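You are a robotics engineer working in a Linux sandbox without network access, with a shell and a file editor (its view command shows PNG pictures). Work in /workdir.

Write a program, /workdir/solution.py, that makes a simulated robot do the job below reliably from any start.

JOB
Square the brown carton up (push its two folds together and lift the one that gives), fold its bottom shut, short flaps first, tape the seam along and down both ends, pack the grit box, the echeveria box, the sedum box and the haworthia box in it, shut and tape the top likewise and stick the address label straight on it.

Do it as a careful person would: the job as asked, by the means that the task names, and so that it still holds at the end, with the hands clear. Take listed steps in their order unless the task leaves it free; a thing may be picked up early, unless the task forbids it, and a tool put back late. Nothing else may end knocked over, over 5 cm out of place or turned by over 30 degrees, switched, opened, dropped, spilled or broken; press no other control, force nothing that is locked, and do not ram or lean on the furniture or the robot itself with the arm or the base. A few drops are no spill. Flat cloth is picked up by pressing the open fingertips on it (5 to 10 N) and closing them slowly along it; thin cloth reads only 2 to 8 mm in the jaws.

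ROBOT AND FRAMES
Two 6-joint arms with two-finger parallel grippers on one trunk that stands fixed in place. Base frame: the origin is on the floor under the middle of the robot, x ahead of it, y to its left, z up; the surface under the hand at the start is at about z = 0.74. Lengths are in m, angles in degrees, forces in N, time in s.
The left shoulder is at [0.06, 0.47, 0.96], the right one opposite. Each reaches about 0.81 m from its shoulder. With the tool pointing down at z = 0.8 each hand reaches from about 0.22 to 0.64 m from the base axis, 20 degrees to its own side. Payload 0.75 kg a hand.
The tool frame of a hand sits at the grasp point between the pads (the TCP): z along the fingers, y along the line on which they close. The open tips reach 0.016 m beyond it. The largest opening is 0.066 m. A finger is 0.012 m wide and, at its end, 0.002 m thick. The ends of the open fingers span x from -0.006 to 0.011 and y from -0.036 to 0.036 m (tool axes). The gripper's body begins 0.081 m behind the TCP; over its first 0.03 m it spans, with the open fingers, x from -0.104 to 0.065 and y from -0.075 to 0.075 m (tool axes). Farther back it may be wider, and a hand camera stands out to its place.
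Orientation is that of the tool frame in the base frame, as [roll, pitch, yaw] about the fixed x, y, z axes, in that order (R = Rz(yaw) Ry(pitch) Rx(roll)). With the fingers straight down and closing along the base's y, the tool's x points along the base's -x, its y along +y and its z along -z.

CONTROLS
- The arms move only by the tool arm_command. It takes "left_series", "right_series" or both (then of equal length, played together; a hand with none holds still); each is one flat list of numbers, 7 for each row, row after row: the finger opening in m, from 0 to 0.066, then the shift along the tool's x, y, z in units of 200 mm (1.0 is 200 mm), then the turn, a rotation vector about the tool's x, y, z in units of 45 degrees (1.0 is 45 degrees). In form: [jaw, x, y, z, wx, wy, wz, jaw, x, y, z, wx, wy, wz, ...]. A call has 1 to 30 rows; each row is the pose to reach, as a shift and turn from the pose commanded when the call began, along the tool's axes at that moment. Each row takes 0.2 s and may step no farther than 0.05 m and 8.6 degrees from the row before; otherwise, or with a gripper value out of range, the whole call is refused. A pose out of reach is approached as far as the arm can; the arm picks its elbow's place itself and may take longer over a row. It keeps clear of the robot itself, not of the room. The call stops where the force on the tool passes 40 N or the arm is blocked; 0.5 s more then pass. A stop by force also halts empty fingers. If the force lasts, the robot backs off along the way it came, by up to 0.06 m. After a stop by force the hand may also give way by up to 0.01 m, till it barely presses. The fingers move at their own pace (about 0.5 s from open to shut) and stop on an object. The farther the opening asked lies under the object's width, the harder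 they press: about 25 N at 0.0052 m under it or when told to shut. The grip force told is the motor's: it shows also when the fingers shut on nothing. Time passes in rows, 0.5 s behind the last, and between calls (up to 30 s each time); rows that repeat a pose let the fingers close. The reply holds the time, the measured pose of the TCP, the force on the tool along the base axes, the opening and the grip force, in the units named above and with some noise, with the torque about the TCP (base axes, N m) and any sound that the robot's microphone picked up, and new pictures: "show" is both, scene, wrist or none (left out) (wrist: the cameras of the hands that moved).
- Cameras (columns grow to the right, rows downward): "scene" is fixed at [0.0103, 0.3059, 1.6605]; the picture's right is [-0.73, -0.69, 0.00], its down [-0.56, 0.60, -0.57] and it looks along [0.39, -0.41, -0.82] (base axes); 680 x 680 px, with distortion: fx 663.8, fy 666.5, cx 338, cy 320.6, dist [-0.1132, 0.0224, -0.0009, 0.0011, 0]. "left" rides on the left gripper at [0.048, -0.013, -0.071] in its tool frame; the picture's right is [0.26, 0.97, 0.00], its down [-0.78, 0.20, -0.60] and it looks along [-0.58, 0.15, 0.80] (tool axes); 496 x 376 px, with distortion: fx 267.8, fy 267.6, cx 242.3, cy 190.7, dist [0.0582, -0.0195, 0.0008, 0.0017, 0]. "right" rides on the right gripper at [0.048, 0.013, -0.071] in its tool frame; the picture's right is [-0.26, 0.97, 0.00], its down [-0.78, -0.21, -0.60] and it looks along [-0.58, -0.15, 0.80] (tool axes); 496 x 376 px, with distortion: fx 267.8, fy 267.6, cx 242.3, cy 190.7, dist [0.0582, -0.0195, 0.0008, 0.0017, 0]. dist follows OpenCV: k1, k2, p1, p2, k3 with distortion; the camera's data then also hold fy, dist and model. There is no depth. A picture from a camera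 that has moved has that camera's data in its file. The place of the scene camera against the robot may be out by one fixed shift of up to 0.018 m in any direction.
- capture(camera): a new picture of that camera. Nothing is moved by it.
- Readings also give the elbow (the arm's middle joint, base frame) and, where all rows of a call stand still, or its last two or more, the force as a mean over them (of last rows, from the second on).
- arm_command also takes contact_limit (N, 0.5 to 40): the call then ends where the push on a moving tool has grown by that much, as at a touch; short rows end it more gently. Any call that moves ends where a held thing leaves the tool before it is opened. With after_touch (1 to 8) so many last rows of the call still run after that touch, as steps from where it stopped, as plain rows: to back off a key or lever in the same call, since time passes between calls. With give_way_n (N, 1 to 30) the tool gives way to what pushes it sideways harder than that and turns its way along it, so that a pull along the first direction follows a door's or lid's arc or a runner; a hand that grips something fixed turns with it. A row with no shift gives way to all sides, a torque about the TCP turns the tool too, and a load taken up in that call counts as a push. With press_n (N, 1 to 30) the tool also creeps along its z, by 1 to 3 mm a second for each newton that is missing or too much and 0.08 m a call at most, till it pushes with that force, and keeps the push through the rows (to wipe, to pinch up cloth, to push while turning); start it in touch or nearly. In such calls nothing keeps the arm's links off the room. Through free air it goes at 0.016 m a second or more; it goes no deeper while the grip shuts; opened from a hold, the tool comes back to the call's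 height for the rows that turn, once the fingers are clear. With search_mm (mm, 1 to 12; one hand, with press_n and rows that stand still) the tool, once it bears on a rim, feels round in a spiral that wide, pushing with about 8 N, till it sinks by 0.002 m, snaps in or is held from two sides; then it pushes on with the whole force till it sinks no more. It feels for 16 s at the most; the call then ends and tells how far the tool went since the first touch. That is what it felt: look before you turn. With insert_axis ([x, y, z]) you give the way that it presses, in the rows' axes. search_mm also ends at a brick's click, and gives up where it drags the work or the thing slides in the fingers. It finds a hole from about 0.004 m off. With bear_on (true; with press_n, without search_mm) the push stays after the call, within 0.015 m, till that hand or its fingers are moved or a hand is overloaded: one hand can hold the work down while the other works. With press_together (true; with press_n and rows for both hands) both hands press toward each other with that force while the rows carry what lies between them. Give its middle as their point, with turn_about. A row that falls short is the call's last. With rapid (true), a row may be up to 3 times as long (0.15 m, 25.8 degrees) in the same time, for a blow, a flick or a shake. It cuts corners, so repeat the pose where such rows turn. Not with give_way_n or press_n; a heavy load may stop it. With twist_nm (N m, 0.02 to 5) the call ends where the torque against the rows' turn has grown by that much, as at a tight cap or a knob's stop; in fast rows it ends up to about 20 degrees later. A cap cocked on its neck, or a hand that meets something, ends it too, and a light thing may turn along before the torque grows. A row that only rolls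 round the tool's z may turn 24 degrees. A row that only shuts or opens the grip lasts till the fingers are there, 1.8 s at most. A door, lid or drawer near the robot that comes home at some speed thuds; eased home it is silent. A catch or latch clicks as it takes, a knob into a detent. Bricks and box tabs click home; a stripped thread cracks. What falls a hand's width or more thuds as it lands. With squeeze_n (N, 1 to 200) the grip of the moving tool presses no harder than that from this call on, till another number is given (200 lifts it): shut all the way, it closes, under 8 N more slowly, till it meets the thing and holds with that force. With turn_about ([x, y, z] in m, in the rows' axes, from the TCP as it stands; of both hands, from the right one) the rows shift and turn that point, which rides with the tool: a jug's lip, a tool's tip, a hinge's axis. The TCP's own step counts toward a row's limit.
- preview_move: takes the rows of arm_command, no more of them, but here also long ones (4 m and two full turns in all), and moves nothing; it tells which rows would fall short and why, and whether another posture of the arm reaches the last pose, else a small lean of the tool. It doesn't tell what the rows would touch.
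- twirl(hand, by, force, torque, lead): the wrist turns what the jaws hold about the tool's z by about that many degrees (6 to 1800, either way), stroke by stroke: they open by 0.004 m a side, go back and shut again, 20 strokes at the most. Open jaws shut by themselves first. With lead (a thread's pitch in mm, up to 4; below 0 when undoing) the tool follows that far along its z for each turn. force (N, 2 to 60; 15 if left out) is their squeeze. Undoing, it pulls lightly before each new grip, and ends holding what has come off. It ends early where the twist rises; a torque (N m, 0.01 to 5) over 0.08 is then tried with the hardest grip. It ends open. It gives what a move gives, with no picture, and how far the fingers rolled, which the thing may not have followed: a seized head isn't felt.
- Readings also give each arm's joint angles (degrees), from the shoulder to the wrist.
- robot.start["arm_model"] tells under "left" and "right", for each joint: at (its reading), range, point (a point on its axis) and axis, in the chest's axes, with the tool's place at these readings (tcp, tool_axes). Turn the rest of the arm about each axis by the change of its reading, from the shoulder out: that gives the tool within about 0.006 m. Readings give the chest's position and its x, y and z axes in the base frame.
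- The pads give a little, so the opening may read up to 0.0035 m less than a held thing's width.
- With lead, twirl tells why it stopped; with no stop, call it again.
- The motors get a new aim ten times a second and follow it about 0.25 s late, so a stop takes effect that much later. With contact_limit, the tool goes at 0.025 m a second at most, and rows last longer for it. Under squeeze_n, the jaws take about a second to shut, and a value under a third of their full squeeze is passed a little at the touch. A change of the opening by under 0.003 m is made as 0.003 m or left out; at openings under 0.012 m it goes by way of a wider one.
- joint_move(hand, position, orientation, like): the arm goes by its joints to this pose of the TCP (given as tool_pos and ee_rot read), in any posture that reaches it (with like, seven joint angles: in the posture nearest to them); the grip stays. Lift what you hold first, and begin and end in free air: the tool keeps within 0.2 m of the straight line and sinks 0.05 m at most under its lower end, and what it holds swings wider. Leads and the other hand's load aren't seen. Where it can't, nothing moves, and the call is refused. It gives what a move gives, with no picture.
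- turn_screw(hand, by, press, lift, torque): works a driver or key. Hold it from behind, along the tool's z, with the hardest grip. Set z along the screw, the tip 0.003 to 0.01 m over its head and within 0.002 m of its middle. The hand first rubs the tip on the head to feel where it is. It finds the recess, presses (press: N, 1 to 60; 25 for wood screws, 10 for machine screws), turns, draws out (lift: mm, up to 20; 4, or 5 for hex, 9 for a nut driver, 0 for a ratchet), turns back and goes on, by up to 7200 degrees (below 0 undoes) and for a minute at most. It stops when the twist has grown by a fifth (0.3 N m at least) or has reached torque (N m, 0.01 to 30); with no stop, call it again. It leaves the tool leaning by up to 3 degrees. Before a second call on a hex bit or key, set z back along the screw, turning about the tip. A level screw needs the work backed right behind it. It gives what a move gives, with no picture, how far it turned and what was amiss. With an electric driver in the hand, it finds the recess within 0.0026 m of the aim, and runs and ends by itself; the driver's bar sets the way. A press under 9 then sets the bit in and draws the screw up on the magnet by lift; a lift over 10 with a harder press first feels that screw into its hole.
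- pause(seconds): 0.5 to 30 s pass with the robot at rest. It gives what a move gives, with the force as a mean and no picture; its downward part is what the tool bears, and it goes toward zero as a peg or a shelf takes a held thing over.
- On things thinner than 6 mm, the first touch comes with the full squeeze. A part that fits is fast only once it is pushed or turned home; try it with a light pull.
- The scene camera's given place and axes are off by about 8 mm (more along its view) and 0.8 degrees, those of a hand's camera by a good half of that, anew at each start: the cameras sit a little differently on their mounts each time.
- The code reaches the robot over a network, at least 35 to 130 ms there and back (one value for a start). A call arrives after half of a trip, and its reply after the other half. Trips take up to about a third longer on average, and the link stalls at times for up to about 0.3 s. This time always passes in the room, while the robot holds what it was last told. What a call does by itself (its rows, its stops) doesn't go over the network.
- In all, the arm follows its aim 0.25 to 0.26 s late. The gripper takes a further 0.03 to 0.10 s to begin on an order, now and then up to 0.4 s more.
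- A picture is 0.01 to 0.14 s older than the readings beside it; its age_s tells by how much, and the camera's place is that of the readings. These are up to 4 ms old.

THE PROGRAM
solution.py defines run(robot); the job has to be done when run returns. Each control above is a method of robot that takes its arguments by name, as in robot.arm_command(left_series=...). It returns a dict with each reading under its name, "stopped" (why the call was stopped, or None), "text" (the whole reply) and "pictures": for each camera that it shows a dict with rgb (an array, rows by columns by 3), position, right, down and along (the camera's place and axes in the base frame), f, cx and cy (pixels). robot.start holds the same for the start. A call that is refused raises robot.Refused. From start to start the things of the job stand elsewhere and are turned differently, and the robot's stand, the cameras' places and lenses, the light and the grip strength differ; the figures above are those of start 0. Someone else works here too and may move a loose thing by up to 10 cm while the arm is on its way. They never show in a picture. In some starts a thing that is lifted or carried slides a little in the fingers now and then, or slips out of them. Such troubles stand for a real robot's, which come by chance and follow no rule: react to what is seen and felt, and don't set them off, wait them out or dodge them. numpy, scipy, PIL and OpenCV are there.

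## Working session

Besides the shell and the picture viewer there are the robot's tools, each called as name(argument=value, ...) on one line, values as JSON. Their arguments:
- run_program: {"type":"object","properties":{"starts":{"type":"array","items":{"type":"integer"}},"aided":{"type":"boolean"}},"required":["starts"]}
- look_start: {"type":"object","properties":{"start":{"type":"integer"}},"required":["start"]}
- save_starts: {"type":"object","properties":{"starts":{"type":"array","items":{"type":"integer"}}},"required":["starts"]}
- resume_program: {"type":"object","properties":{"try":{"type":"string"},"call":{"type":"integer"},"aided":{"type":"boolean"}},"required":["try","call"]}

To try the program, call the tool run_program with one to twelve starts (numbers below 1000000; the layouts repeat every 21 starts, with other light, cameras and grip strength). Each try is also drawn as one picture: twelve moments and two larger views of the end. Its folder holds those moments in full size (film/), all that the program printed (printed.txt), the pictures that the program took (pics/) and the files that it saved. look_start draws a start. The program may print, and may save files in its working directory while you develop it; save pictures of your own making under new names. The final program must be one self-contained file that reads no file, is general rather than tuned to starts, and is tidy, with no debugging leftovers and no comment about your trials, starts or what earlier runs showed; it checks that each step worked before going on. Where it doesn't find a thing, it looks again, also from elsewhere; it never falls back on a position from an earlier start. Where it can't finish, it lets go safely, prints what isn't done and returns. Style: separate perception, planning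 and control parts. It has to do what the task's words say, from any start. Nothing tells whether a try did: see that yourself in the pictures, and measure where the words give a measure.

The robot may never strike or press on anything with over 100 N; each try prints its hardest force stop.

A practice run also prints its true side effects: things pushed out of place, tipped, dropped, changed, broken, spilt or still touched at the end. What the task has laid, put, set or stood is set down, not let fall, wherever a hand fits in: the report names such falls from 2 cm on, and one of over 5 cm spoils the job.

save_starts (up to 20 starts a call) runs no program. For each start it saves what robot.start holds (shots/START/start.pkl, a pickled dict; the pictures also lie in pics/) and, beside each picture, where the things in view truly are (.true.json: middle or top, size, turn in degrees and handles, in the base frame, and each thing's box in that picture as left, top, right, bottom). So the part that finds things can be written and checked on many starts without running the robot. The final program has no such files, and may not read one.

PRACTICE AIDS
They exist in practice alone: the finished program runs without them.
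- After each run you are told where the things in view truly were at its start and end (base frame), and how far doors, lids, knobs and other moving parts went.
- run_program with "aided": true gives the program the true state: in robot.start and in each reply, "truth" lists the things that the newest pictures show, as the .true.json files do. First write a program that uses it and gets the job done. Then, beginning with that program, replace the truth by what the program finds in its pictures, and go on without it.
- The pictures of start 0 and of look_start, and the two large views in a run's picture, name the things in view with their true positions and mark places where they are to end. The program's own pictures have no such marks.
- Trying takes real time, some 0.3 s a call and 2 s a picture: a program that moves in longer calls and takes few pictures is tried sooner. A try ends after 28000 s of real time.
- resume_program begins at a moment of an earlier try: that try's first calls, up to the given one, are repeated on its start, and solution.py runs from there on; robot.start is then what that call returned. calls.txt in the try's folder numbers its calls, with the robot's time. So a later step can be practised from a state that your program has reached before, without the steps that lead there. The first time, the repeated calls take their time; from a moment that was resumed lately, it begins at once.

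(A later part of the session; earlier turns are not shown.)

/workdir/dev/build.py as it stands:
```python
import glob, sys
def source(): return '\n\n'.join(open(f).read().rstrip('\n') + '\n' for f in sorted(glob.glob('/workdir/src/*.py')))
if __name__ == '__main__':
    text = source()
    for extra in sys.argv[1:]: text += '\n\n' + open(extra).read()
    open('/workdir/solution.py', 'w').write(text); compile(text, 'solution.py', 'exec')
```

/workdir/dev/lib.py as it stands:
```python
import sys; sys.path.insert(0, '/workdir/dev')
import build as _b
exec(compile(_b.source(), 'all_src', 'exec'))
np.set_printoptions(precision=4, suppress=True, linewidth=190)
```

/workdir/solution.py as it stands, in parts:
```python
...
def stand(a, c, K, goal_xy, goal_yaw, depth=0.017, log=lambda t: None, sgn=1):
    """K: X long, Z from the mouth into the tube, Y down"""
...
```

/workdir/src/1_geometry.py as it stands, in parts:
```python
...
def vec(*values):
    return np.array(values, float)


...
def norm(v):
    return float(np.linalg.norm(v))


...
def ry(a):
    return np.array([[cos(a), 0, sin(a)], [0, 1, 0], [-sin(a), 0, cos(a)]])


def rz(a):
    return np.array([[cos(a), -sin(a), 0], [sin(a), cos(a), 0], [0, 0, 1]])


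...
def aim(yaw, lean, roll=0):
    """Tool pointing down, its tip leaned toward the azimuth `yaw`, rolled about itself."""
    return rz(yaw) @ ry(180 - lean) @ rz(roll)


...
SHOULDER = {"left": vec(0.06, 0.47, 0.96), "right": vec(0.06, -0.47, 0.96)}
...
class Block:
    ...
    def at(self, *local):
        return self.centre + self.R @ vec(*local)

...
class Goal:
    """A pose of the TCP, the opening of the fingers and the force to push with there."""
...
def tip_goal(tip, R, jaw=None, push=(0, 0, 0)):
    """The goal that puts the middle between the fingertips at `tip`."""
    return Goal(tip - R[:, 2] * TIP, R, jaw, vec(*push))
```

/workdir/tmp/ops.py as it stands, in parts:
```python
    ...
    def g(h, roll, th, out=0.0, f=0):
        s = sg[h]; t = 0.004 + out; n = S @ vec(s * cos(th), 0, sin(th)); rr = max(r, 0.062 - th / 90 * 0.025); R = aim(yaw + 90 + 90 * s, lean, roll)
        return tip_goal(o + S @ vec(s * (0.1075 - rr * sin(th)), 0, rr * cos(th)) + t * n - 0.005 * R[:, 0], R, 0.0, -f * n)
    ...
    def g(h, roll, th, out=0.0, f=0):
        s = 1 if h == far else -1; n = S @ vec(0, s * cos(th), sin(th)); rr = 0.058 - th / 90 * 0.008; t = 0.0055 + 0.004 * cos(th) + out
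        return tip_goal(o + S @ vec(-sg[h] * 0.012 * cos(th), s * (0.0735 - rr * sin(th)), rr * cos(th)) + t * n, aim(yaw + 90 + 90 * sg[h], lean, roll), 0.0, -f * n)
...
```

resume_program(try="034_start13", call=148, aided=true)

```text
start 13: the program ran to its end; ended at 357 s after 21 calls; force stops 0; side effects: post gun is still touched; picture: runs/035_start13/film.png
truly, at the start (base frame, m): brown carton middle [0.43, -0.155, 0.742], turned -90.0 degrees; grit box middle [0.615, -0.047, 0.756], turned 151.0 degrees; brown carton inside top [0.388, -0.155, 0.818], turned -90.0 degrees; echeveria box middle [0.28, 0.183, 0.76], turned 100.0 degrees; sedum box middle [0.469, 0.041, 0.76], turned 115.0 degrees; haworthia box middle [0.427, 0.211, 0.76], turned -160.0 degrees; address label middle [0.578, 0.07, 0.815], turned -90.0 degrees; brown carton left bottom flap middle [0.348, -0.12, 0.748], turned to 0.0 degrees (shut 90.0, open 0.0); brown carton front bottom flap middle [0.344, -0.155, 0.742], turned to 0.0 degrees (shut 90.0, open 0.0); brown carton left wall middle [0.43, -0.12, 0.748], turned to 2.0 degrees (shut 90.0, open 0.0); brown carton left top flap middle [0.512, -0.12, 0.748], turned to 0.0 degrees (shut 90.0, open 0.0); brown carton back bottom flap middle [0.344, -0.305, 0.751], turned to 0.0 degrees (shut 90.0, open 0.0); brown carton front top flap middle [0.516, -0.155, 0.742], turned to 0.0 degrees (shut 90.0, open 0.0); brown carton back wall middle [0.43, -0.305, 0.751], turned to 178.0 degrees (shut 90.0, open 0.0); brown carton right bottom flap middle [0.347, -0.34, 0.744], turned to -0.0 degrees (shut 90.0, open 0.0); brown carton right wall middle [0.43, -0.34, 0.744], turned to 2.0 degrees (shut 90.0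, open 0.0)
truly, at the end (base frame, m): brown carton middle [0.32, -0.133, 0.864], turned -82.0 degrees; grit box middle [0.615, -0.047, 0.756], turned 151.0 degrees; brown carton inside top [0.396, -0.123, 0.906], turned -82.0 degrees; echeveria box middle [0.28, 0.183, 0.76], turned 100.0 degrees; sedum box middle [0.493, 0.074, 0.76], turned 112.0 degrees; haworthia box middle [0.427, 0.211, 0.76], turned -160.0 degrees; address label middle [0.578, 0.07, 0.815], turned -90.0 degrees; red tape gun middle [0.424, -0.286, 1.023], turned 98.0 degrees; brown carton left bottom flap middle [0.386, -0.051, 0.908], turned to 90.4 degrees (shut 90.0, open 0.0); brown carton front bottom flap middle [0.358, -0.128, 0.912], turned to 90.3 degrees (shut 90.0, open 0.0); brown carton back bottom flap middle [0.435, -0.12, 0.912], turned to 90.3 degrees (shut 90.0, open 0.0); brown carton back wall middle [0.473, -0.115, 0.864], turned to 91.0 degrees (shut 90.0, open 0.0); brown carton right wall middle [0.411, -0.235, 0.864], turned to 89.0 degrees (shut 90.0, open 0.0); brown carton front top flap middle [0.321, -0.133, 0.778], turned to 1.6 degrees (shut 90.0, open 0.0); brown carton back top flap middle [0.474, -0.115, 0.778], turned to -1.6 degrees (shut 90.0, open 0.0); brown carton right top flap middle [0.411, -0.235, 0.782], turned to 0.2 degrees (shut 90.0, open 0.0)
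truly, parts that move: brown carton left bottom flap turns from 90 (shut) to 0 (open) degrees: 0 at the start, 0 to 90.5 on the way, 90.4 at the end; brown carton front bottom flap turns from 90 (shut) to 0 (open) degrees: 0 at the start, 0 to 90.4 on the way, 90.3 at the end; brown carton left wall turns from 90 (shut) to 0 (open) degrees: 2 at the start, 2 to 89 on the way, 89 at the end; brown carton left top flap turns from 90 (shut) to 0 (open) degrees: 0 at the start, 0 to 7.6 on the way, 7.6 at the end; brown carton back bottom flap turns from 90 (shut) to 0 (open) degrees: 0 at the start, 0 to 90.4 on the way, 90.3 at the end; brown carton front top flap turns from 90 (shut) to 0 (open) degrees: 0 at the start, 0 to 1.6 on the way, 1.6 at the end; brown carton back wall turns from 90 (shut) to 0 (open) degrees: 178 at the start, 90.9 to 178 on the way, 91 at the end; brown carton right bottom flap turns from 90 (shut) to 0 (open) degrees: -0 at the start, -0 to 90.5 on the way, 90.5 at the end
0.0 tcp in gun [-45. -13.   0.] roller in tool [117.  38. 145.] e [-7.  6.  1.] turn [-1.5  0.3 -0.3] w 0.0220
      roller [20. -8. 15.] [ 19. -11.  14.] pitch 9 bbf=90 fbf=90 lbf=90 lw=89 rbf=90 [ 0.4   -0.128  0.864]
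152 k -15 fresh lam 50.1 inplane 1.7 tcp in gun [-46. -14.   0.] roller in tool [119.  42. 143.] e [ 1. -4.  1.] turn [ 0.5 -0.6 -2. ] w 0.0220
      roller [29.  1. 13.] [22. -5. 14.] pitch -15 bbf=90 fbf=90 lbf=90 lw=89 rbf=90 [ 0.4   -0.128  0.864]
154 k -25 fresh lam 50.2 inplane 5.0 tcp in gun [-46. -16.   0.] roller in tool [117.  51. 141.] e [ 2. -6. -2.] turn [ 1.3 -0.3 -3.4] w 0.0227
      roller [34.  1.  7.] [21. -6. 14.] pitch -27 bbf=90 fbf=90 lbf=90 lw=89 rbf=90 [ 0.4   -0.128  0.864]
156 k -32 fresh lam 50.2 inplane 5.8 tcp in gun [-47. -17.   0.] roller in tool [118.  53. 141.] e [ 1. -6. -3.] turn [ 1.1 -0.2 -3.7] w 0.0230
      roller [34. -0.  4.] [21. -7. 14.] pitch -35 bbf=90 fbf=90 lbf=90 lw=89 rbf=90 [ 0.4   -0.128  0.864]
158 k -39 fresh lam 49.5 inplane 6.3 tcp in gun [-47. -17.   0.] roller in tool [119.  55. 140.] e [ 0. -6. -3.] turn [ 1.3 -0.1 -3.9] w 0.0230
      roller [34. -2.  2.] [ 21. -11.  15.] pitch -42 bbf=90 fbf=90 lbf=90 lw=89 rbf=90? [ 0.4   -0.128  0.864]
160 k -46 fresh lam 49.5 inplane 6.6 tcp in gun [-47. -17.   1.] roller in tool [119.  55. 139.] e [  5. -12.   5.] turn [ 1.7 -1.4 -5. ] w 0.0230
      roller [41.  7.  7.] [28. -2. 22.] pitch -48 bbf=90 fbf=90 lbf=90 lw=89 rbf=90? [ 0.4   -0.128  0.864]
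162 k -53 fresh lam 48.4 inplane 6.4 tcp in gun [-47. -18.   0.] roller in tool [122.  53. 138.] e [  9. -17.  12.] turn [ 1.4 -2.7 -4.4] w 0.0230
      roller [44. 13. 15.] [35.  1. 29.] pitch -56 bbf=90 fbf=90 lbf=90 lw=89 rbf=90 [ 0.4   -0.128  0.864]
164 k -60 fresh lam 46.9 inplane 7.1 tcp in gun [-47. -19.  -1.] roller in tool [125.  55. 133.] e [ 13. -25.  15.] turn [ 1.  -4.5 -3.6] w 0.0238
      roller [51. 23. 20.] [43.  4. 37.] pitch -64 bbf=90 fbf=90 lbf=90 lw=89 rbf=90 [ 0.401 -0.128  0.864]
166 lift fresh lam 51.6 inplane 0.2 tcp in gun [-46. -17.   0.] roller in tool [117.  34. 147.] e [2. 1. 2.] turn [-1.  -0.2  1.6] w 0.0220
      roller [17.  3. 67.] [17.  1. 64.] pitch -52 bbf=90 fbf=90 lbf=90 lw=89 rbf=90? [ 0.401 -0.128  0.864]
168 left off fresh lam 51.4 inplane 0.3 tcp in gun [-46. -17.  -0.] roller in tool [117.  35. 147.] e [3. 1. 2.] turn [-0.9 -0.3  1.5] w 0.0220
      roller [17.  4. 67.] [17.  1. 65.] pitch -52 bbf=90 fbf=90 lbf=90 lw=89 rbf=90? [ 0.396 -0.124  0.864]
```

```bash
cd /workdir && grep heard runs/035*/printed.txt; python3 dev/crop.py 035 4 1.6 200 170 430 440 3 5 7 8 9 10 11
```

```text
(no output)
```

View /workdir/tmp/m.png

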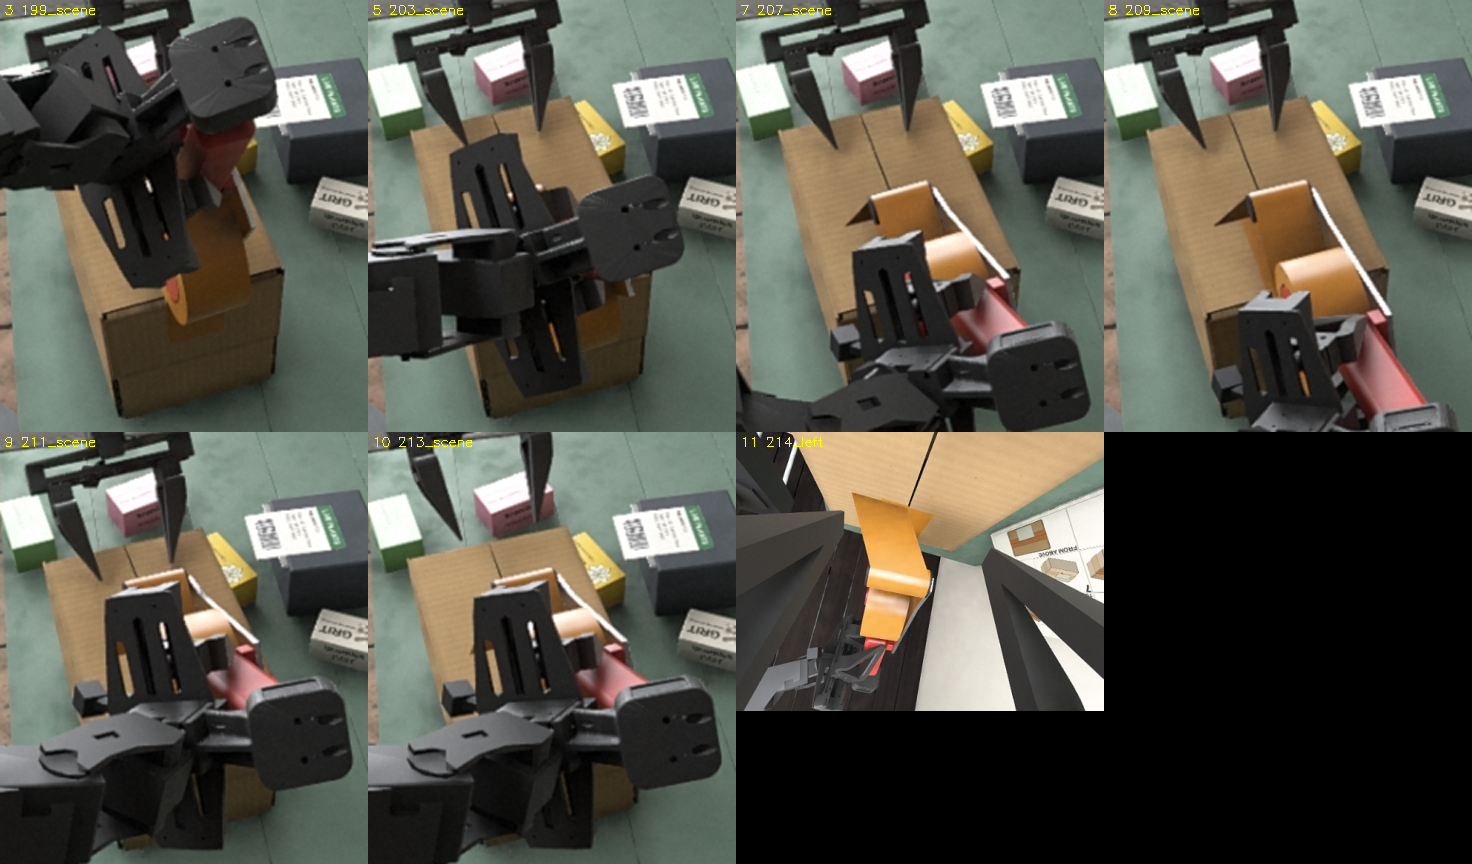

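```bash
cd /workdir
cat > tmp/t.py <<'EOF'
import sys; sys.path.insert(0,'dev')
from lib import *
T=aim(0,51.5,180).T; r=T@vec(0.1875,-0.0335,0)
def gg(p,S,k):
    G=S@ry(-k)@np.column_stack([vec(0,0,-1),vec(1,0,0),vec(0,-1,0)]); R=G@T.T; return Goal(p-R@r,R)
def slack(h,goals): return min(0.606-norm(g.p-g.R[:,2]*0.2-SHOULDER[h]) for g in goals)
for top in (0.911,0.836):
  print('rim',top)
  for x in (0.38,0.42):
    for y in (-0.08,-0.14,-0.20,-0.26):
        row=[]
        for yaw in (-90,-80,-70,-60,-50,-40,-30):
            S=rz(yaw); at=lambda a,z: vec(x,y,top)+S@vec(a,0,z)
            W=[gg(at(0.15,-0.045),S,-25),gg(at(0.125,0.02),S,-15),gg(at(0.05,0.014),S,15),gg(at(-0.11,0.014),S,35),gg(at(-0.127,0.014),S,50),gg(at(-0.127,-0.05),S,55),gg(at(-0.15,-0.05),S,30)]
            L=[tip_goal(at(-0.07,0.08),aim(yaw,45,0))]
            row.append('%4d/%4d'%(1000*slack('right',W),1000*slack('left',L)))
        print(x,y,*row)
EOF
python3 tmp/t.py
```

```text
rim 0.911
0.38 -0.08 -207/ 112 -167/ 134 -123/ 148  -75/ 153  -23/ 148   31/ 135   16/ 113
0.38 -0.14 -150/  71 -110/  90  -66/ 102  -18/ 104   32/  97   75/  82   25/  59
0.38 -0.2  -94/  26  -54/  43  -10/  53   37/  53   87/  45   74/  28   29/   4
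0.38 -0.26  -40/ -21    0/  -5   44/   2   92/   1  111/  -8   67/ -26   25/ -51
0.42 -0.08 -218/  85 -175/ 109 -129/ 126  -78/ 133  -23/ 131   32/ 121  -20/ 101
0.42 -0.14 -161/  46 -119/  67  -72/  81  -21/  86   32/  82   38/  69  -11/  48
0.42 -0.2 -107/   3  -64/  22  -17/  34   33/  37   86/  31   37/  16   -8/  -5
0.42 -0.26  -53/ -42   -9/ -24   37/ -14   88/ -13   76/ -21   30/ -37  -11/ -60
rim 0.836
0.38 -0.08 -199/ 135 -158/ 158 -112/ 173  -61/ 178   -5/ 173   55/ 159   38/ 136
0.38 -0.14 -141/  91  -99/ 112  -53/ 124   -1/ 127   54/ 120   99/ 103   47/  80
0.38 -0.2  -83/  45  -41/  63    6/  73   58/  74  113/  65   98/  47   51/  22
0.38 -0.26  -26/  -3   17/  12   65/  20  117/  19  137/   9   91/  -9   47/ -34
0.42 -0.08 -209/ 107 -166/ 132 -117/ 149  -63/ 157   -4/ 155   54/ 144    0/ 124
0.42 -0.14 -152/  66 -108/  88  -58/ 103   -3/ 108   55/ 104   60/  90    9/  68
0.42 -0.2  -96/  21  -50/  41    0/  54   55/  57  111/  50   59/  35   12/  12
0.42 -0.26  -40/ -25    7/  -7   58/   3  114/   4  100/  -3   52/ -20    8/ -43
```

```bash
cd /workdir
for r in 008 009 010 017 019; do echo "=== $r"; sed -n '/^def run/,$p' runs/${r}_start13/solution.py; cut -c1-170 runs/${r}_start13/printed.txt | head -24; done
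```

```text
=== 008
def run(robot):
    b = Bot(robot)
    c = b.truth['brown carton']; C = vec(*c['centre'][:2], 0.74); A = Rz(c['yaw'])
    W = lambda x, y, z: C + A @ vec(x, y, z)
    ya = c['yaw']
    off = lambda R: -R @ vec(0, 0, 0.016)
    RL = aim(ya, 35, -90); RR = aim(ya + 180, 8, 90)
    b.go(left=(W(-0.125, 0, 0.12), RL, 0.0), right=(W(0.28, 0, 0.15), RR, 0.0))
    b.go(left=(W(-0.122, 0, 0.02) + off(RL), RL, 0.0), right=(W(0.275, 0, 0.02) + off(RR), RR, 0.0), hold=2); b.tell('above')
    b.go(left=(W(-0.122, 0, -0.03) + off(RL), RL, 0.0), v=0.005, kw=dict(contact_limit=6)); b.tell('contact', ['left'])
    b.go(right=(W(0.275, 0, -0.03) + off(RR), RR, 0.0), v=0.005, kw=dict(contact_limit=6)); b.tell('contact', ['right'])
    b.pause(1); b.tell('rest')
    b.go(right=(None, None, None), hold=8, kw=dict(press_n=8)); b.tell('press', ['right']); print(b.last['text'][-600:])
    b.pause(1); b.tell('rest', ['right'])
    b.go(right=(None, None, None), hold=3); b.tell('still', ['right'])
    b.go(right=(b.cmd['right'][0] + vec(0, 0, 0.03), None, None), hold=3); b.tell('up', ['right'])
    b.go(right=(b.cmd['right'][0] - vec(0, 0, 0.02), None, None), hold=3); b.tell('down', ['right'])
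    b.go(right=(None, None, None), hold=8, kw=dict(press_n=8, bear_on=True)); b.tell('bear', ['right'])
    b.pause(1); b.tell('rest', ['right'])
    b.go(right=(b.cmd['right'][0] + vec(0, 0, 0.03), None, None), hold=3); b.tell('up', ['right'])
  2 above l p [ 0.429  -0.0283  0.7793] e [-1.  -4.5  6.2] [-0.3 -0.1 -0.4] F [ 0.3 -2.   2.3] g 0.0 18.4
  2 above r p [ 0.433 -0.43   0.779] e [3.  2.2 3.2] [ 1.  -0.6 -0.4] F [0.5 0.1 2. ] g 0.0 19.4
   call 3 {'stopped': "stopped in row 5 (left hand): the force on the tool changed by as much as was asked; the commanded pose now lies on the row's line, as far along as
  3 contact l p [ 0.4276 -0.0267  0.7617] e [0. 0. 0.] [0. 0. 0.] F [-1.2  1.3  3.2] g 0.0 18.3
   call 4 {'stopped': "stopped in row 7 (right hand): the force on the tool changed by as much as was asked; the commanded pose now lies on the row's line, as far along a
  4 contact r p [ 0.4337 -0.43    0.7574] e [0. 0. 0.] [0. 0. 0.] F [-0.1  1.4  2.2] g 0.0 19.9
  5 rest l p [ 0.4277 -0.0269  0.7622] e [ 0.1 -0.2  0.5] [ 0.  -0.  -0.1] F [ 1.5 -0.5  0.6] g 0.0 17.5
  5 rest r p [ 0.4337 -0.43    0.7575] e [0.  0.  0.1] [0. 0. 0.] F [ 1.7 -0.2 -0.4] g 0.0 19.6
  6 press r p [ 0.4338 -0.4301  0.7573] e [ 0.1 -0.1 -0.1] [-0.1  0.  -0. ] F [-3.2 -0.6  5.9] g 0.0 19.7
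int angles: [46.0, 54.3, 0.0, 68.0, 40.2, 38.6, 17.7]
left_elbow: [0.2531, 0.2701, 1.087]
right_tool_pos: [0.4338, -0.4301, 0.7573]
right_ee_rot: [171.0, 0.6, 179.6]
right_force: [-3.2, -0.6, 5.9]
right_mean force: [-3.09, -1.0, 9.63]
right_moment: [-0.03, 0.02, 0.02]
right_grip_width: 0.0
right_grasp_force: 19.7
right_joint angles: [1.3, 28.2, 0.0, 115.6, 15.3, 36.4, -10.8]
right_elbow: [0.2538, -0.466, 1.1961]
right joints allow a turn about the tool's z of: [180.0, -160.0]
chest position: [-0.0001, 0.0001, 0.9601]
chest axes: [[1.0, 0.0, 0.0001], [0.0, 1.0, -0.0001], [-0.0001, 0.0001, 1.0]]
  7 rest r p [ 0.4338 -0.43    0.7573] e [ 0.1  0.  -0.1] [-0.1  0.  -0. ] F [-1.8 -0.7  6.5] g 0.0 19.5
=== 009
def run(robot):
    b = Bot(robot, ('008_start13', 5))
    c = b.truth['brown carton']; C = vec(*c['centre'][:2], 0.74); A = Rz(c['yaw'])
    def st(tag):
        t = b.truth; print(b.n, tag, 'L', (b.meas('left')[0] - pl) @ A * 1000 // 1, b.force('left'), 'R', (b.meas('right')[0] - pr) @ A * 1000 // 1, b.force('right'), t['brown carton']['centre'], t['brown carton']['tilt'], t['left wall']['now'])
    pl, RL = b.meas('left'); pr, RR = b.meas('right')
    # right slides in, pushing the carton against the left fingertip
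    b.go(left=(*loaded('left', pl, RL, vec(0, 0, -6)), 0), right=(pr + A @ vec(-0.032, 0, 0.0), RR, 0), v=0.005, hold=2); st('in')
    pl, RL = b.meas('left'); pr, _ = b.meas('right'); b.snap('scene')
    for F, dz in ((8, 0.002), (14, 0.004), (14, 0.01), (20, 0.01), (20, 0.016), (26, 0.016), (26, 0.024), (26, 0.034)):
        b.go(left=(*loaded('left', pl, RL, A @ vec(F * 0.8, 0, -6)), 0), right=(*loaded('right', pr + vec(0, 0, dz), RR, A @ vec(-F, 0, 0)), 0), v=0.005, hold=5); st((F, dz))
        if b.truth['left wall']['now'] > 6 or (b.meas('left')[0] - pl) @ A[:, 0] > 0.02: break
    b.snap('scene')
6 in L [-5. -3. -4.] [-0.5  1.4 10.9] R [-19.  -1.   0.] [-5.5 -6.5  4.5] [0.428, -0.144, 0.742] 0 2.0
8 (8, 0.002) L [-2.  0. -1.] [ 1.3  7.5 11.1] R [-2.  1.  0.] [  3.1 -11.   -1.2] [0.429, -0.142, 0.742] 0 2.0
9 (14, 0.004) L [-3.  1.  0.] [-1.9 18.8 10.1] R [-3.  1.  1.] [  2.5 -20.3  -1.3] [0.43, -0.141, 0.742] 0 2.4
10 (14, 0.01) L [-4.  2.  0.] [-1.  17.  10.4] R [-4.  0.  5.] [  3.  -18.7  -2.8] [0.43, -0.141, 0.742] 0 4.2
11 (20, 0.01) L [-5.  4.  1.] [-4.6 28.  12.2] R [-5.  0.  6.] [ -0.5 -28.1  -0.6] [0.431, -0.14, 0.743] 0 4.6
12 (20, 0.016) L [-5.  5.  1.] [-3.9 26.7 10.1] R [-6.  1. 13.] [  0.7 -27.    0.3] [0.432, -0.139, 0.743] 0 7.3
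=== 010
def run(robot):
    b = Bot(robot, ('009_start13', 12))
    c = b.truth['brown carton']; C = vec(*c['centre'][:2], 0.74); A = Rz(c['yaw'])
    W = lambda x, y, z: C + A @ vec(x, y, z)
    def st(tag):
        t = b.truth; print(b.n, tag, 'L', b.force('left'), 'R', (b.meas('right')[0] - off(RR) - C) @ A * 1000 // 1, b.force('right'), t['brown carton']['centre'], t['brown carton']['tilt'], t['left wall']['now'])
    pl, RL = b.meas('left'); pr, RR = b.meas('right')
    off = lambda R: -R @ vec(0, 0, 0.016)
    st('')
    for a, F, lean in ((15, 12, 8), (25, 6, 10), (40, 2, 15), (55, 0, 25), (70, 0, 35), (85, 0, 45), (95, 0, 50), (70, 0, 50), (50, 0, 50)):
        RR = aim(c['yaw'] + 180, lean, 90); r = 0.146
        b.go(left=(*loaded('left', pl, RL, A @ vec(F * 0.8, 0, -6)), 0), right=(*loaded('right', W(0.115 + r * math.cos(math.radians(a)), 0, r * math.sin(math.radians(a)) - 0.003) + off(RR), RR, A @ vec(-F, 0, 0)), 0), v=0.008, w=3, hold=3, show='scene' if a in (40, 95, 50) else None); st(a)
    b.pause(5); st('')
12  L [-3.6 26.4 10.3] R [264.   2.  15.] [  0.6 -27.6  -0.5] [0.432, -0.139, 0.743] 0 7.3
13 15 L [ 0.6 12.8 12.6] R [260.  -1.  29.] [ -1.6 -18.9  -0.4] [0.432, -0.138, 0.743] 0 13.1
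14 25 L [-1.1  7.2 10.3] R [250.  -2.  53.] [ 2.5 -9.1 -0.6] [0.431, -0.137, 0.742] 0 22.5
15 40 L [ 0.6  2.5 11.4] R [233.  -3.  83.] [ 1.3 -4.5 -2.4] [0.43, -0.137, 0.742] 0 35.0
16 55 L [ 0.7  0.7 11.4] R [210.  -1. 111.] [-0.2 -6.9  2.3] [0.43, -0.135, 0.742] 0 47.9
17 70 L [-0.3  0.3 10.1] R [173.   2. 134.] [-2.1 -2.7  3.6] [0.43, -0.136, 0.742] 0 65.6
18 85 L [0.2 1.6 9.9] R [132.   3. 144.] [ 0.8 -1.8  2.4] [0.431, -0.133, 0.768] 14 60.2
19 95 L [-0.2  1.1 10.1] R [108.   4. 144.] [-0.8 -3.7  3.6] [0.431, -0.127, 0.787] 24 50.0
20 70 L [0.2 1.5 9.6] R [163.   1. 136.] [0. 1. 1.] [0.43, -0.131, 0.774] 17 38.7
21 50 L [-0.3  1.4  9.1] R [207.   1. 110.] [-0.3 -0.3  2. ] [0.431, -0.134, 0.754] 6 38.7
22  L [-0.2  1.8  9.7] R [207.   1. 109.] [-0.1  0.6  0.7] [0.431, -0.134, 0.754] 6 38.7
=== 017
def run(robot):
    b = Bot(robot, ('010_start13', 14))
    c = b.truth['brown carton']; C = vec(*c['centre'][:2], 0.74); A = Rz(c['yaw'])
    W = lambda x, y, z: C + A @ vec(x, y, z)
    off = lambda R: -R @ vec(0, 0, 0.016)
    def st(tag):
        t = b.truth; print(b.n, tag, 'L', b.force('left'), 'R', np.round((b.meas('right')[0] - b.cmd['right'][0]) @ A * 1000), b.force('right'), t['brown carton']['centre'], t['brown carton']['yaw'], t['brown carton']['tilt'], t['left wall']['now'])
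    pl, RL = b.meas('left')
    tipl = pl - off(RL)
    for a, lean, s, ll in ((40, 8, 0.003, 35), (55, 8, 0.008, 40), (70, 0, 0.014, 45), (85, -10, 0.022, 45), (95, -18, 0.026, 45), (95, -24, 0.028, 0), (105, -24, 0.028, 0), (117, -24, 0.028, 0), (100, -24, 0.028, 0), (70, -10, 0.01, 0)):
        RR = aim(c['yaw'] + 180, lean, 90); r = 0.15 - 0.006 * (a > 60); o = math.radians(21 - lean)
        tip = W(0.112 + r * math.cos(math.radians(a)) + s * math.sin(o), 0, r * math.sin(math.radians(a)) - s * math.cos(o))
        if ll:
            RL = aim(c['yaw'], ll, -90); left = (*loaded('left', tipl + off(RL), RL, vec(0, 0, -5)), 0)
        else: left = (tipl + off(RL) + A @ vec(-0.08, 0, 0.08), RL, 0)
        b.go(left=left, right=(tip + off(RR), RR, 0), v=0.008, w=3, hold=2, show='scene' if a in (85, 117, 70) else None); st(a)
    b.pause(5); st('')
15 40 L [-0.4  0.9 13.1] R [11. -3. -8.] [-0.1 -3.7 -2.4] [0.427, -0.134, 0.748] -91.0 3 27.2
16 55 L [-3.3  4.  19.5] R [15. -1. -8.] [-0.5 -5.4  0.1] [0.429, -0.138, 0.747] -91.0 3 50.3
17 70 L [-6.4  7.1 28.9] R [20.  5.  7.] [ -5.3 -10.9  12. ] [0.433, -0.141, 0.753] -90.0 6 68.4
18 85 L [-5.3  6.5 25.2] R [10.  6. 18.] [-8.9 -8.5 23. ] [0.436, -0.14, 0.753] -89.0 6 85.7
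19 95 L [-5.   4.9 24. ] R [-1.  4. 21.] [-6.6 -3.6 22.5] [0.436, -0.14, 0.754] -89.0 6 98.6
20 95 L [ 4.7 -3.2 -3.2] R [-0.  4. 20.] [-6.5 -3.  22.5] [0.436, -0.139, 0.742] -89.0 0 91.3
21 105 L [ 3.6 -3.  -3.7] R [ 1. -0.  1.] [-3.6 -3.7  3.7] [0.437, -0.137, 0.742] -89.0 0 107.6
22 117 L [ 3.1 -2.3 -2.5] R [ 5.  2. -1.] [-4.6 -5.3  1.9] [0.437, -0.135, 0.742] -89.0 0 118.3
23 100 L [ 3.1 -3.6 -2.1] R [ -1.  -1. -10.] [ 4.8  4.7 -0.6] [0.437, -0.134, 0.742] -90.0 0 106.6
24 70 L [ 3.1 -2.5 -2.8] R [-1. -0. -7.] [ 5.   3.5 -1. ] [0.437, -0.133, 0.742] -90.0 0 75.5
25  L [ 2.2 -0.9 -2.6] R [-1. -1. -7.] [ 2.9  2.1 -0.6] [0.437, -0.133, 0.742] -90.0 0 75.1
=== 019
def run(robot):
    b = Bot(robot, ('017_start13', 22))
    c = b.truth['brown carton']; C = vec(*c['centre'][:2], 0.74); A = Rz(c['yaw'])
    W = lambda x, y, z: C + A @ vec(x, y, z)
    def st(tag):
        t = b.truth; print(b.n, tag, 'R', np.round((b.meas('right')[0] - b.cmd['right'][0]) @ A * 1000), b.force('right'), t['brown carton']['centre'], t['brown carton']['tilt'], t['left wall']['now'])
    b.go(left=(b.cmd['left'][0] + vec(0, 0.1, 0.1), None, None))
    def arc(aa, up=0):
        for a in aa:
            RR = aim(c['yaw'] + 180, -24, 90); r = 0.146; o = math.radians(45); s = 0.026
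            tip = W(0.112 + r * math.cos(math.radians(a)) + s * math.sin(o), 0, r * math.sin(math.radians(a)) - s * math.cos(o) + up)
            b.go(right=(tip + off(RR), RR, 0), v=0.008, w=3, hold=2); st(a)
    b.pause(25); st('held')
    arc((100, 80), 0.012); arc((55,), 0.04); b.pause(3); st('free')
    arc((70, 90, 110, 130, 145, 130, 110)); arc((90, 70), 0.012); arc((55,), 0.04); b.pause(3); st('free'); b.pause(20); st('free')
24 held R [ 3.  1. -2.] [-0.7 -2.3  1.2] [0.437, -0.135, 0.742] 0 119.1
25 100 R [ -2.  -1. -11.] [ 5.9  3.8 -1.1] [0.438, -0.133, 0.742] 0 102.1
26 80 R [-2. -1. -8.] [ 5.   4.1 -0.9] [0.438, -0.133, 0.742] 0 82.1
27 55 R [-3. -1. -7.] [ 5.2  3.2 -1.3] [0.438, -0.133, 0.742] 0 70.0
28 free R [-3. -1. -7.] [ 3.4  2.8 -0.5] [0.438, -0.133, 0.742] 0 70.0
29 70 R [6. 0. 1.] [-4.5 -4.4  3.8] [0.439, -0.132, 0.742] 0 70.0
30 90 R [6. 0. 1.] [-4.2 -4.6  4.6] [0.439, -0.113, 0.742] 0 82.0
31 110 R [ 6.  2. -0.] [-5.3 -5.3  1. ] [0.439, -0.109, 0.742] 0 103.5
32 130 R [ 8.  3. -2.] [-5.4 -8.   1.2] [0.435, -0.13, 0.747] 2 132.3
33 145 R [16. 12. 17.] [-10.4 -16.5  22.5] [0.438, -0.123, 0.742] 0 135.0
34 130 R [  1.  -0. -10.] [6.2 5.7 0.6] [0.429, -0.131, 0.743] 2 135.0
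35 110 R [ -2.  -1. -11.] [ 5.3  5.4 -2.1] [0.427, -0.132, 0.742] 0 116.7
36 90 R [-1. -1. -9.] [ 4.7  4.4 -0.8] [0.427, -0.132, 0.742] 0 92.4
37 70 R [-3. -2. -8.] [ 5.4  5.3 -0.3] [0.427, -0.132, 0.742] 0 89.0
38 55 R [-3. -0. -7.] [ 4.6  2.7 -1.2] [0.427, -0.132, 0.742] 0 89.0
39 free R [-2. -0. -7.] [ 4.8  3.4 -1.1] [0.427, -0.132, 0.742] 0 89.0
40 free R [-1. -1. -5.] [ 2.4  1.8 -1.3] [0.427, -0.132, 0.742] 0 89.0
```

```bash
cd /workdir && ls -la . src dev tmp | head -150 && wc -l src/*.py dev/*.py tmp/ops.py
```

```text
.:
total 92
drwxr-xr-x  9 agent agent  4096 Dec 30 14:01 .
drwxr-xr-x 22 root  root   4096 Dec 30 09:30 ..
drwxr-xr-x  3 agent agent  4096 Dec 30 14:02 dev
-rwxr-xr-x  1 agent agent   125 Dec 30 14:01 go
drwxr-xr-x  2 agent agent  4096 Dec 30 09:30 pics
drwxr-xr-x 36 agent agent  4096 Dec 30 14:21 runs
drwxr-xr-x 22 agent agent  4096 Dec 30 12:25 shots
-rw-r--r--  1 agent agent 44698 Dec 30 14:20 solution.py
drwxr-xr-x  2 agent agent  4096 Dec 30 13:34 src
drwxr-xr-x  3 agent agent  4096 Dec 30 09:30 start0
drwxr-xr-x  2 agent agent  4096 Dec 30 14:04 tmp

dev:
total 88
drwxr-xr-x 3 agent agent 4096 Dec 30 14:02 .
drwxr-xr-x 9 agent agent 4096 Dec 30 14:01 ..
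drwxr-xr-x 2 agent agent 4096 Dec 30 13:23 __pycache__
-rw-r--r-- 1 agent agent 5693 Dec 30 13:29 ba.py
-rw-r--r-- 1 agent agent 1979 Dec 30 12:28 base0.py
-rw-r--r-- 1 agent agent  336 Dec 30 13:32 build.py
-rw-r--r-- 1 agent agent 1623 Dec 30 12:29 cam.py
-rw-r--r-- 1 agent agent 1798 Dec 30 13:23 collect.py
-rw-r--r-- 1 agent agent 1208 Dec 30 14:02 crop.py
-rw-r--r-- 1 agent agent 1856 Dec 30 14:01 dry.py
-rw-r--r-- 1 agent agent 3503 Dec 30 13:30 fitmodel.py
-rw-r--r-- 1 agent agent 3423 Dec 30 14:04 harness.py
-rw-r--r-- 1 agent agent   85 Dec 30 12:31 hdr.py
-rw-r--r-- 1 agent agent 4134 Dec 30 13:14 kin.py
-rw-r--r-- 1 agent agent  175 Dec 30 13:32 lib.py
-rw-r--r-- 1 agent agent  690 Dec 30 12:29 mont.py
-rw-r--r-- 1 agent agent 5044 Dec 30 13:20 mot.py
-rw-r--r-- 1 agent agent 2196 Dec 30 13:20 ops.py
-rw-r--r-- 1 agent agent 1785 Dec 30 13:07 plan_view.py

src:
total 52
drwxr-xr-x 2 agent agent  4096 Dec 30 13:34 .
drwxr-xr-x 9 agent agent  4096 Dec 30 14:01 ..
-rw-r--r-- 1 agent agent   694 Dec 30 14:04 0_head.py
-rw-r--r-- 1 agent agent  5164 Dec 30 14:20 1_geometry.py
-rw-r--r-- 1 agent agent 10188 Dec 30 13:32 2a_camera.py
-rw-r--r-- 1 agent agent  7533 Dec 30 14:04 3a_body.py
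-rw-r--r-- 1 agent agent  9276 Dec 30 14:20 4_control.py

tmp:
total 11184
drwxr-xr-x 2 agent agent    4096 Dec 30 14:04 .
drwxr-xr-x 9 agent agent    4096 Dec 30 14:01 ..
-rw-r--r-- 1 agent agent 1771610 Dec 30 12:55 a.png
-rw-r--r-- 1 agent agent 4152895 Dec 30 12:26 b.png
-rw-r--r-- 1 agent agent 4022023 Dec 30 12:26 c.png
-rw-r--r-- 1 agent agent     388 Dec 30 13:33 cal13.pkl
-rw-r--r-- 1 agent agent     994 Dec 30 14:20 e.py
-rw-r--r-- 1 agent agent 1462092 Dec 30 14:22 m.png
-rw-r--r-- 1 agent agent    4765 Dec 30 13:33 masks.png
-rw-r--r-- 1 agent agent    7412 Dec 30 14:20 ops.py
-rw-r--r-- 1 agent agent     894 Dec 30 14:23 t.py
-rw-r--r-- 1 agent agent    1169 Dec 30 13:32 t1.py
   25 src/0_head.py
  172 src/1_geometry.py
  205 src/2a_camera.py
  174 src/3a_body.py
  201 src/4_control.py
   76 dev/ba.py
   37 dev/base0.py
    6 dev/build.py
   26 dev/cam.py
   33 dev/collect.py
   12 dev/crop.py
   30 dev/dry.py
   49 dev/fitmodel.py
   52 dev/harness.py
    3 dev/hdr.py
   80 dev/kin.py
    4 dev/lib.py
   15 dev/mont.py
   80 dev/mot.py
   36 dev/ops.py
   27 dev/plan_view.py
   95 tmp/ops.py
 1438 total
```

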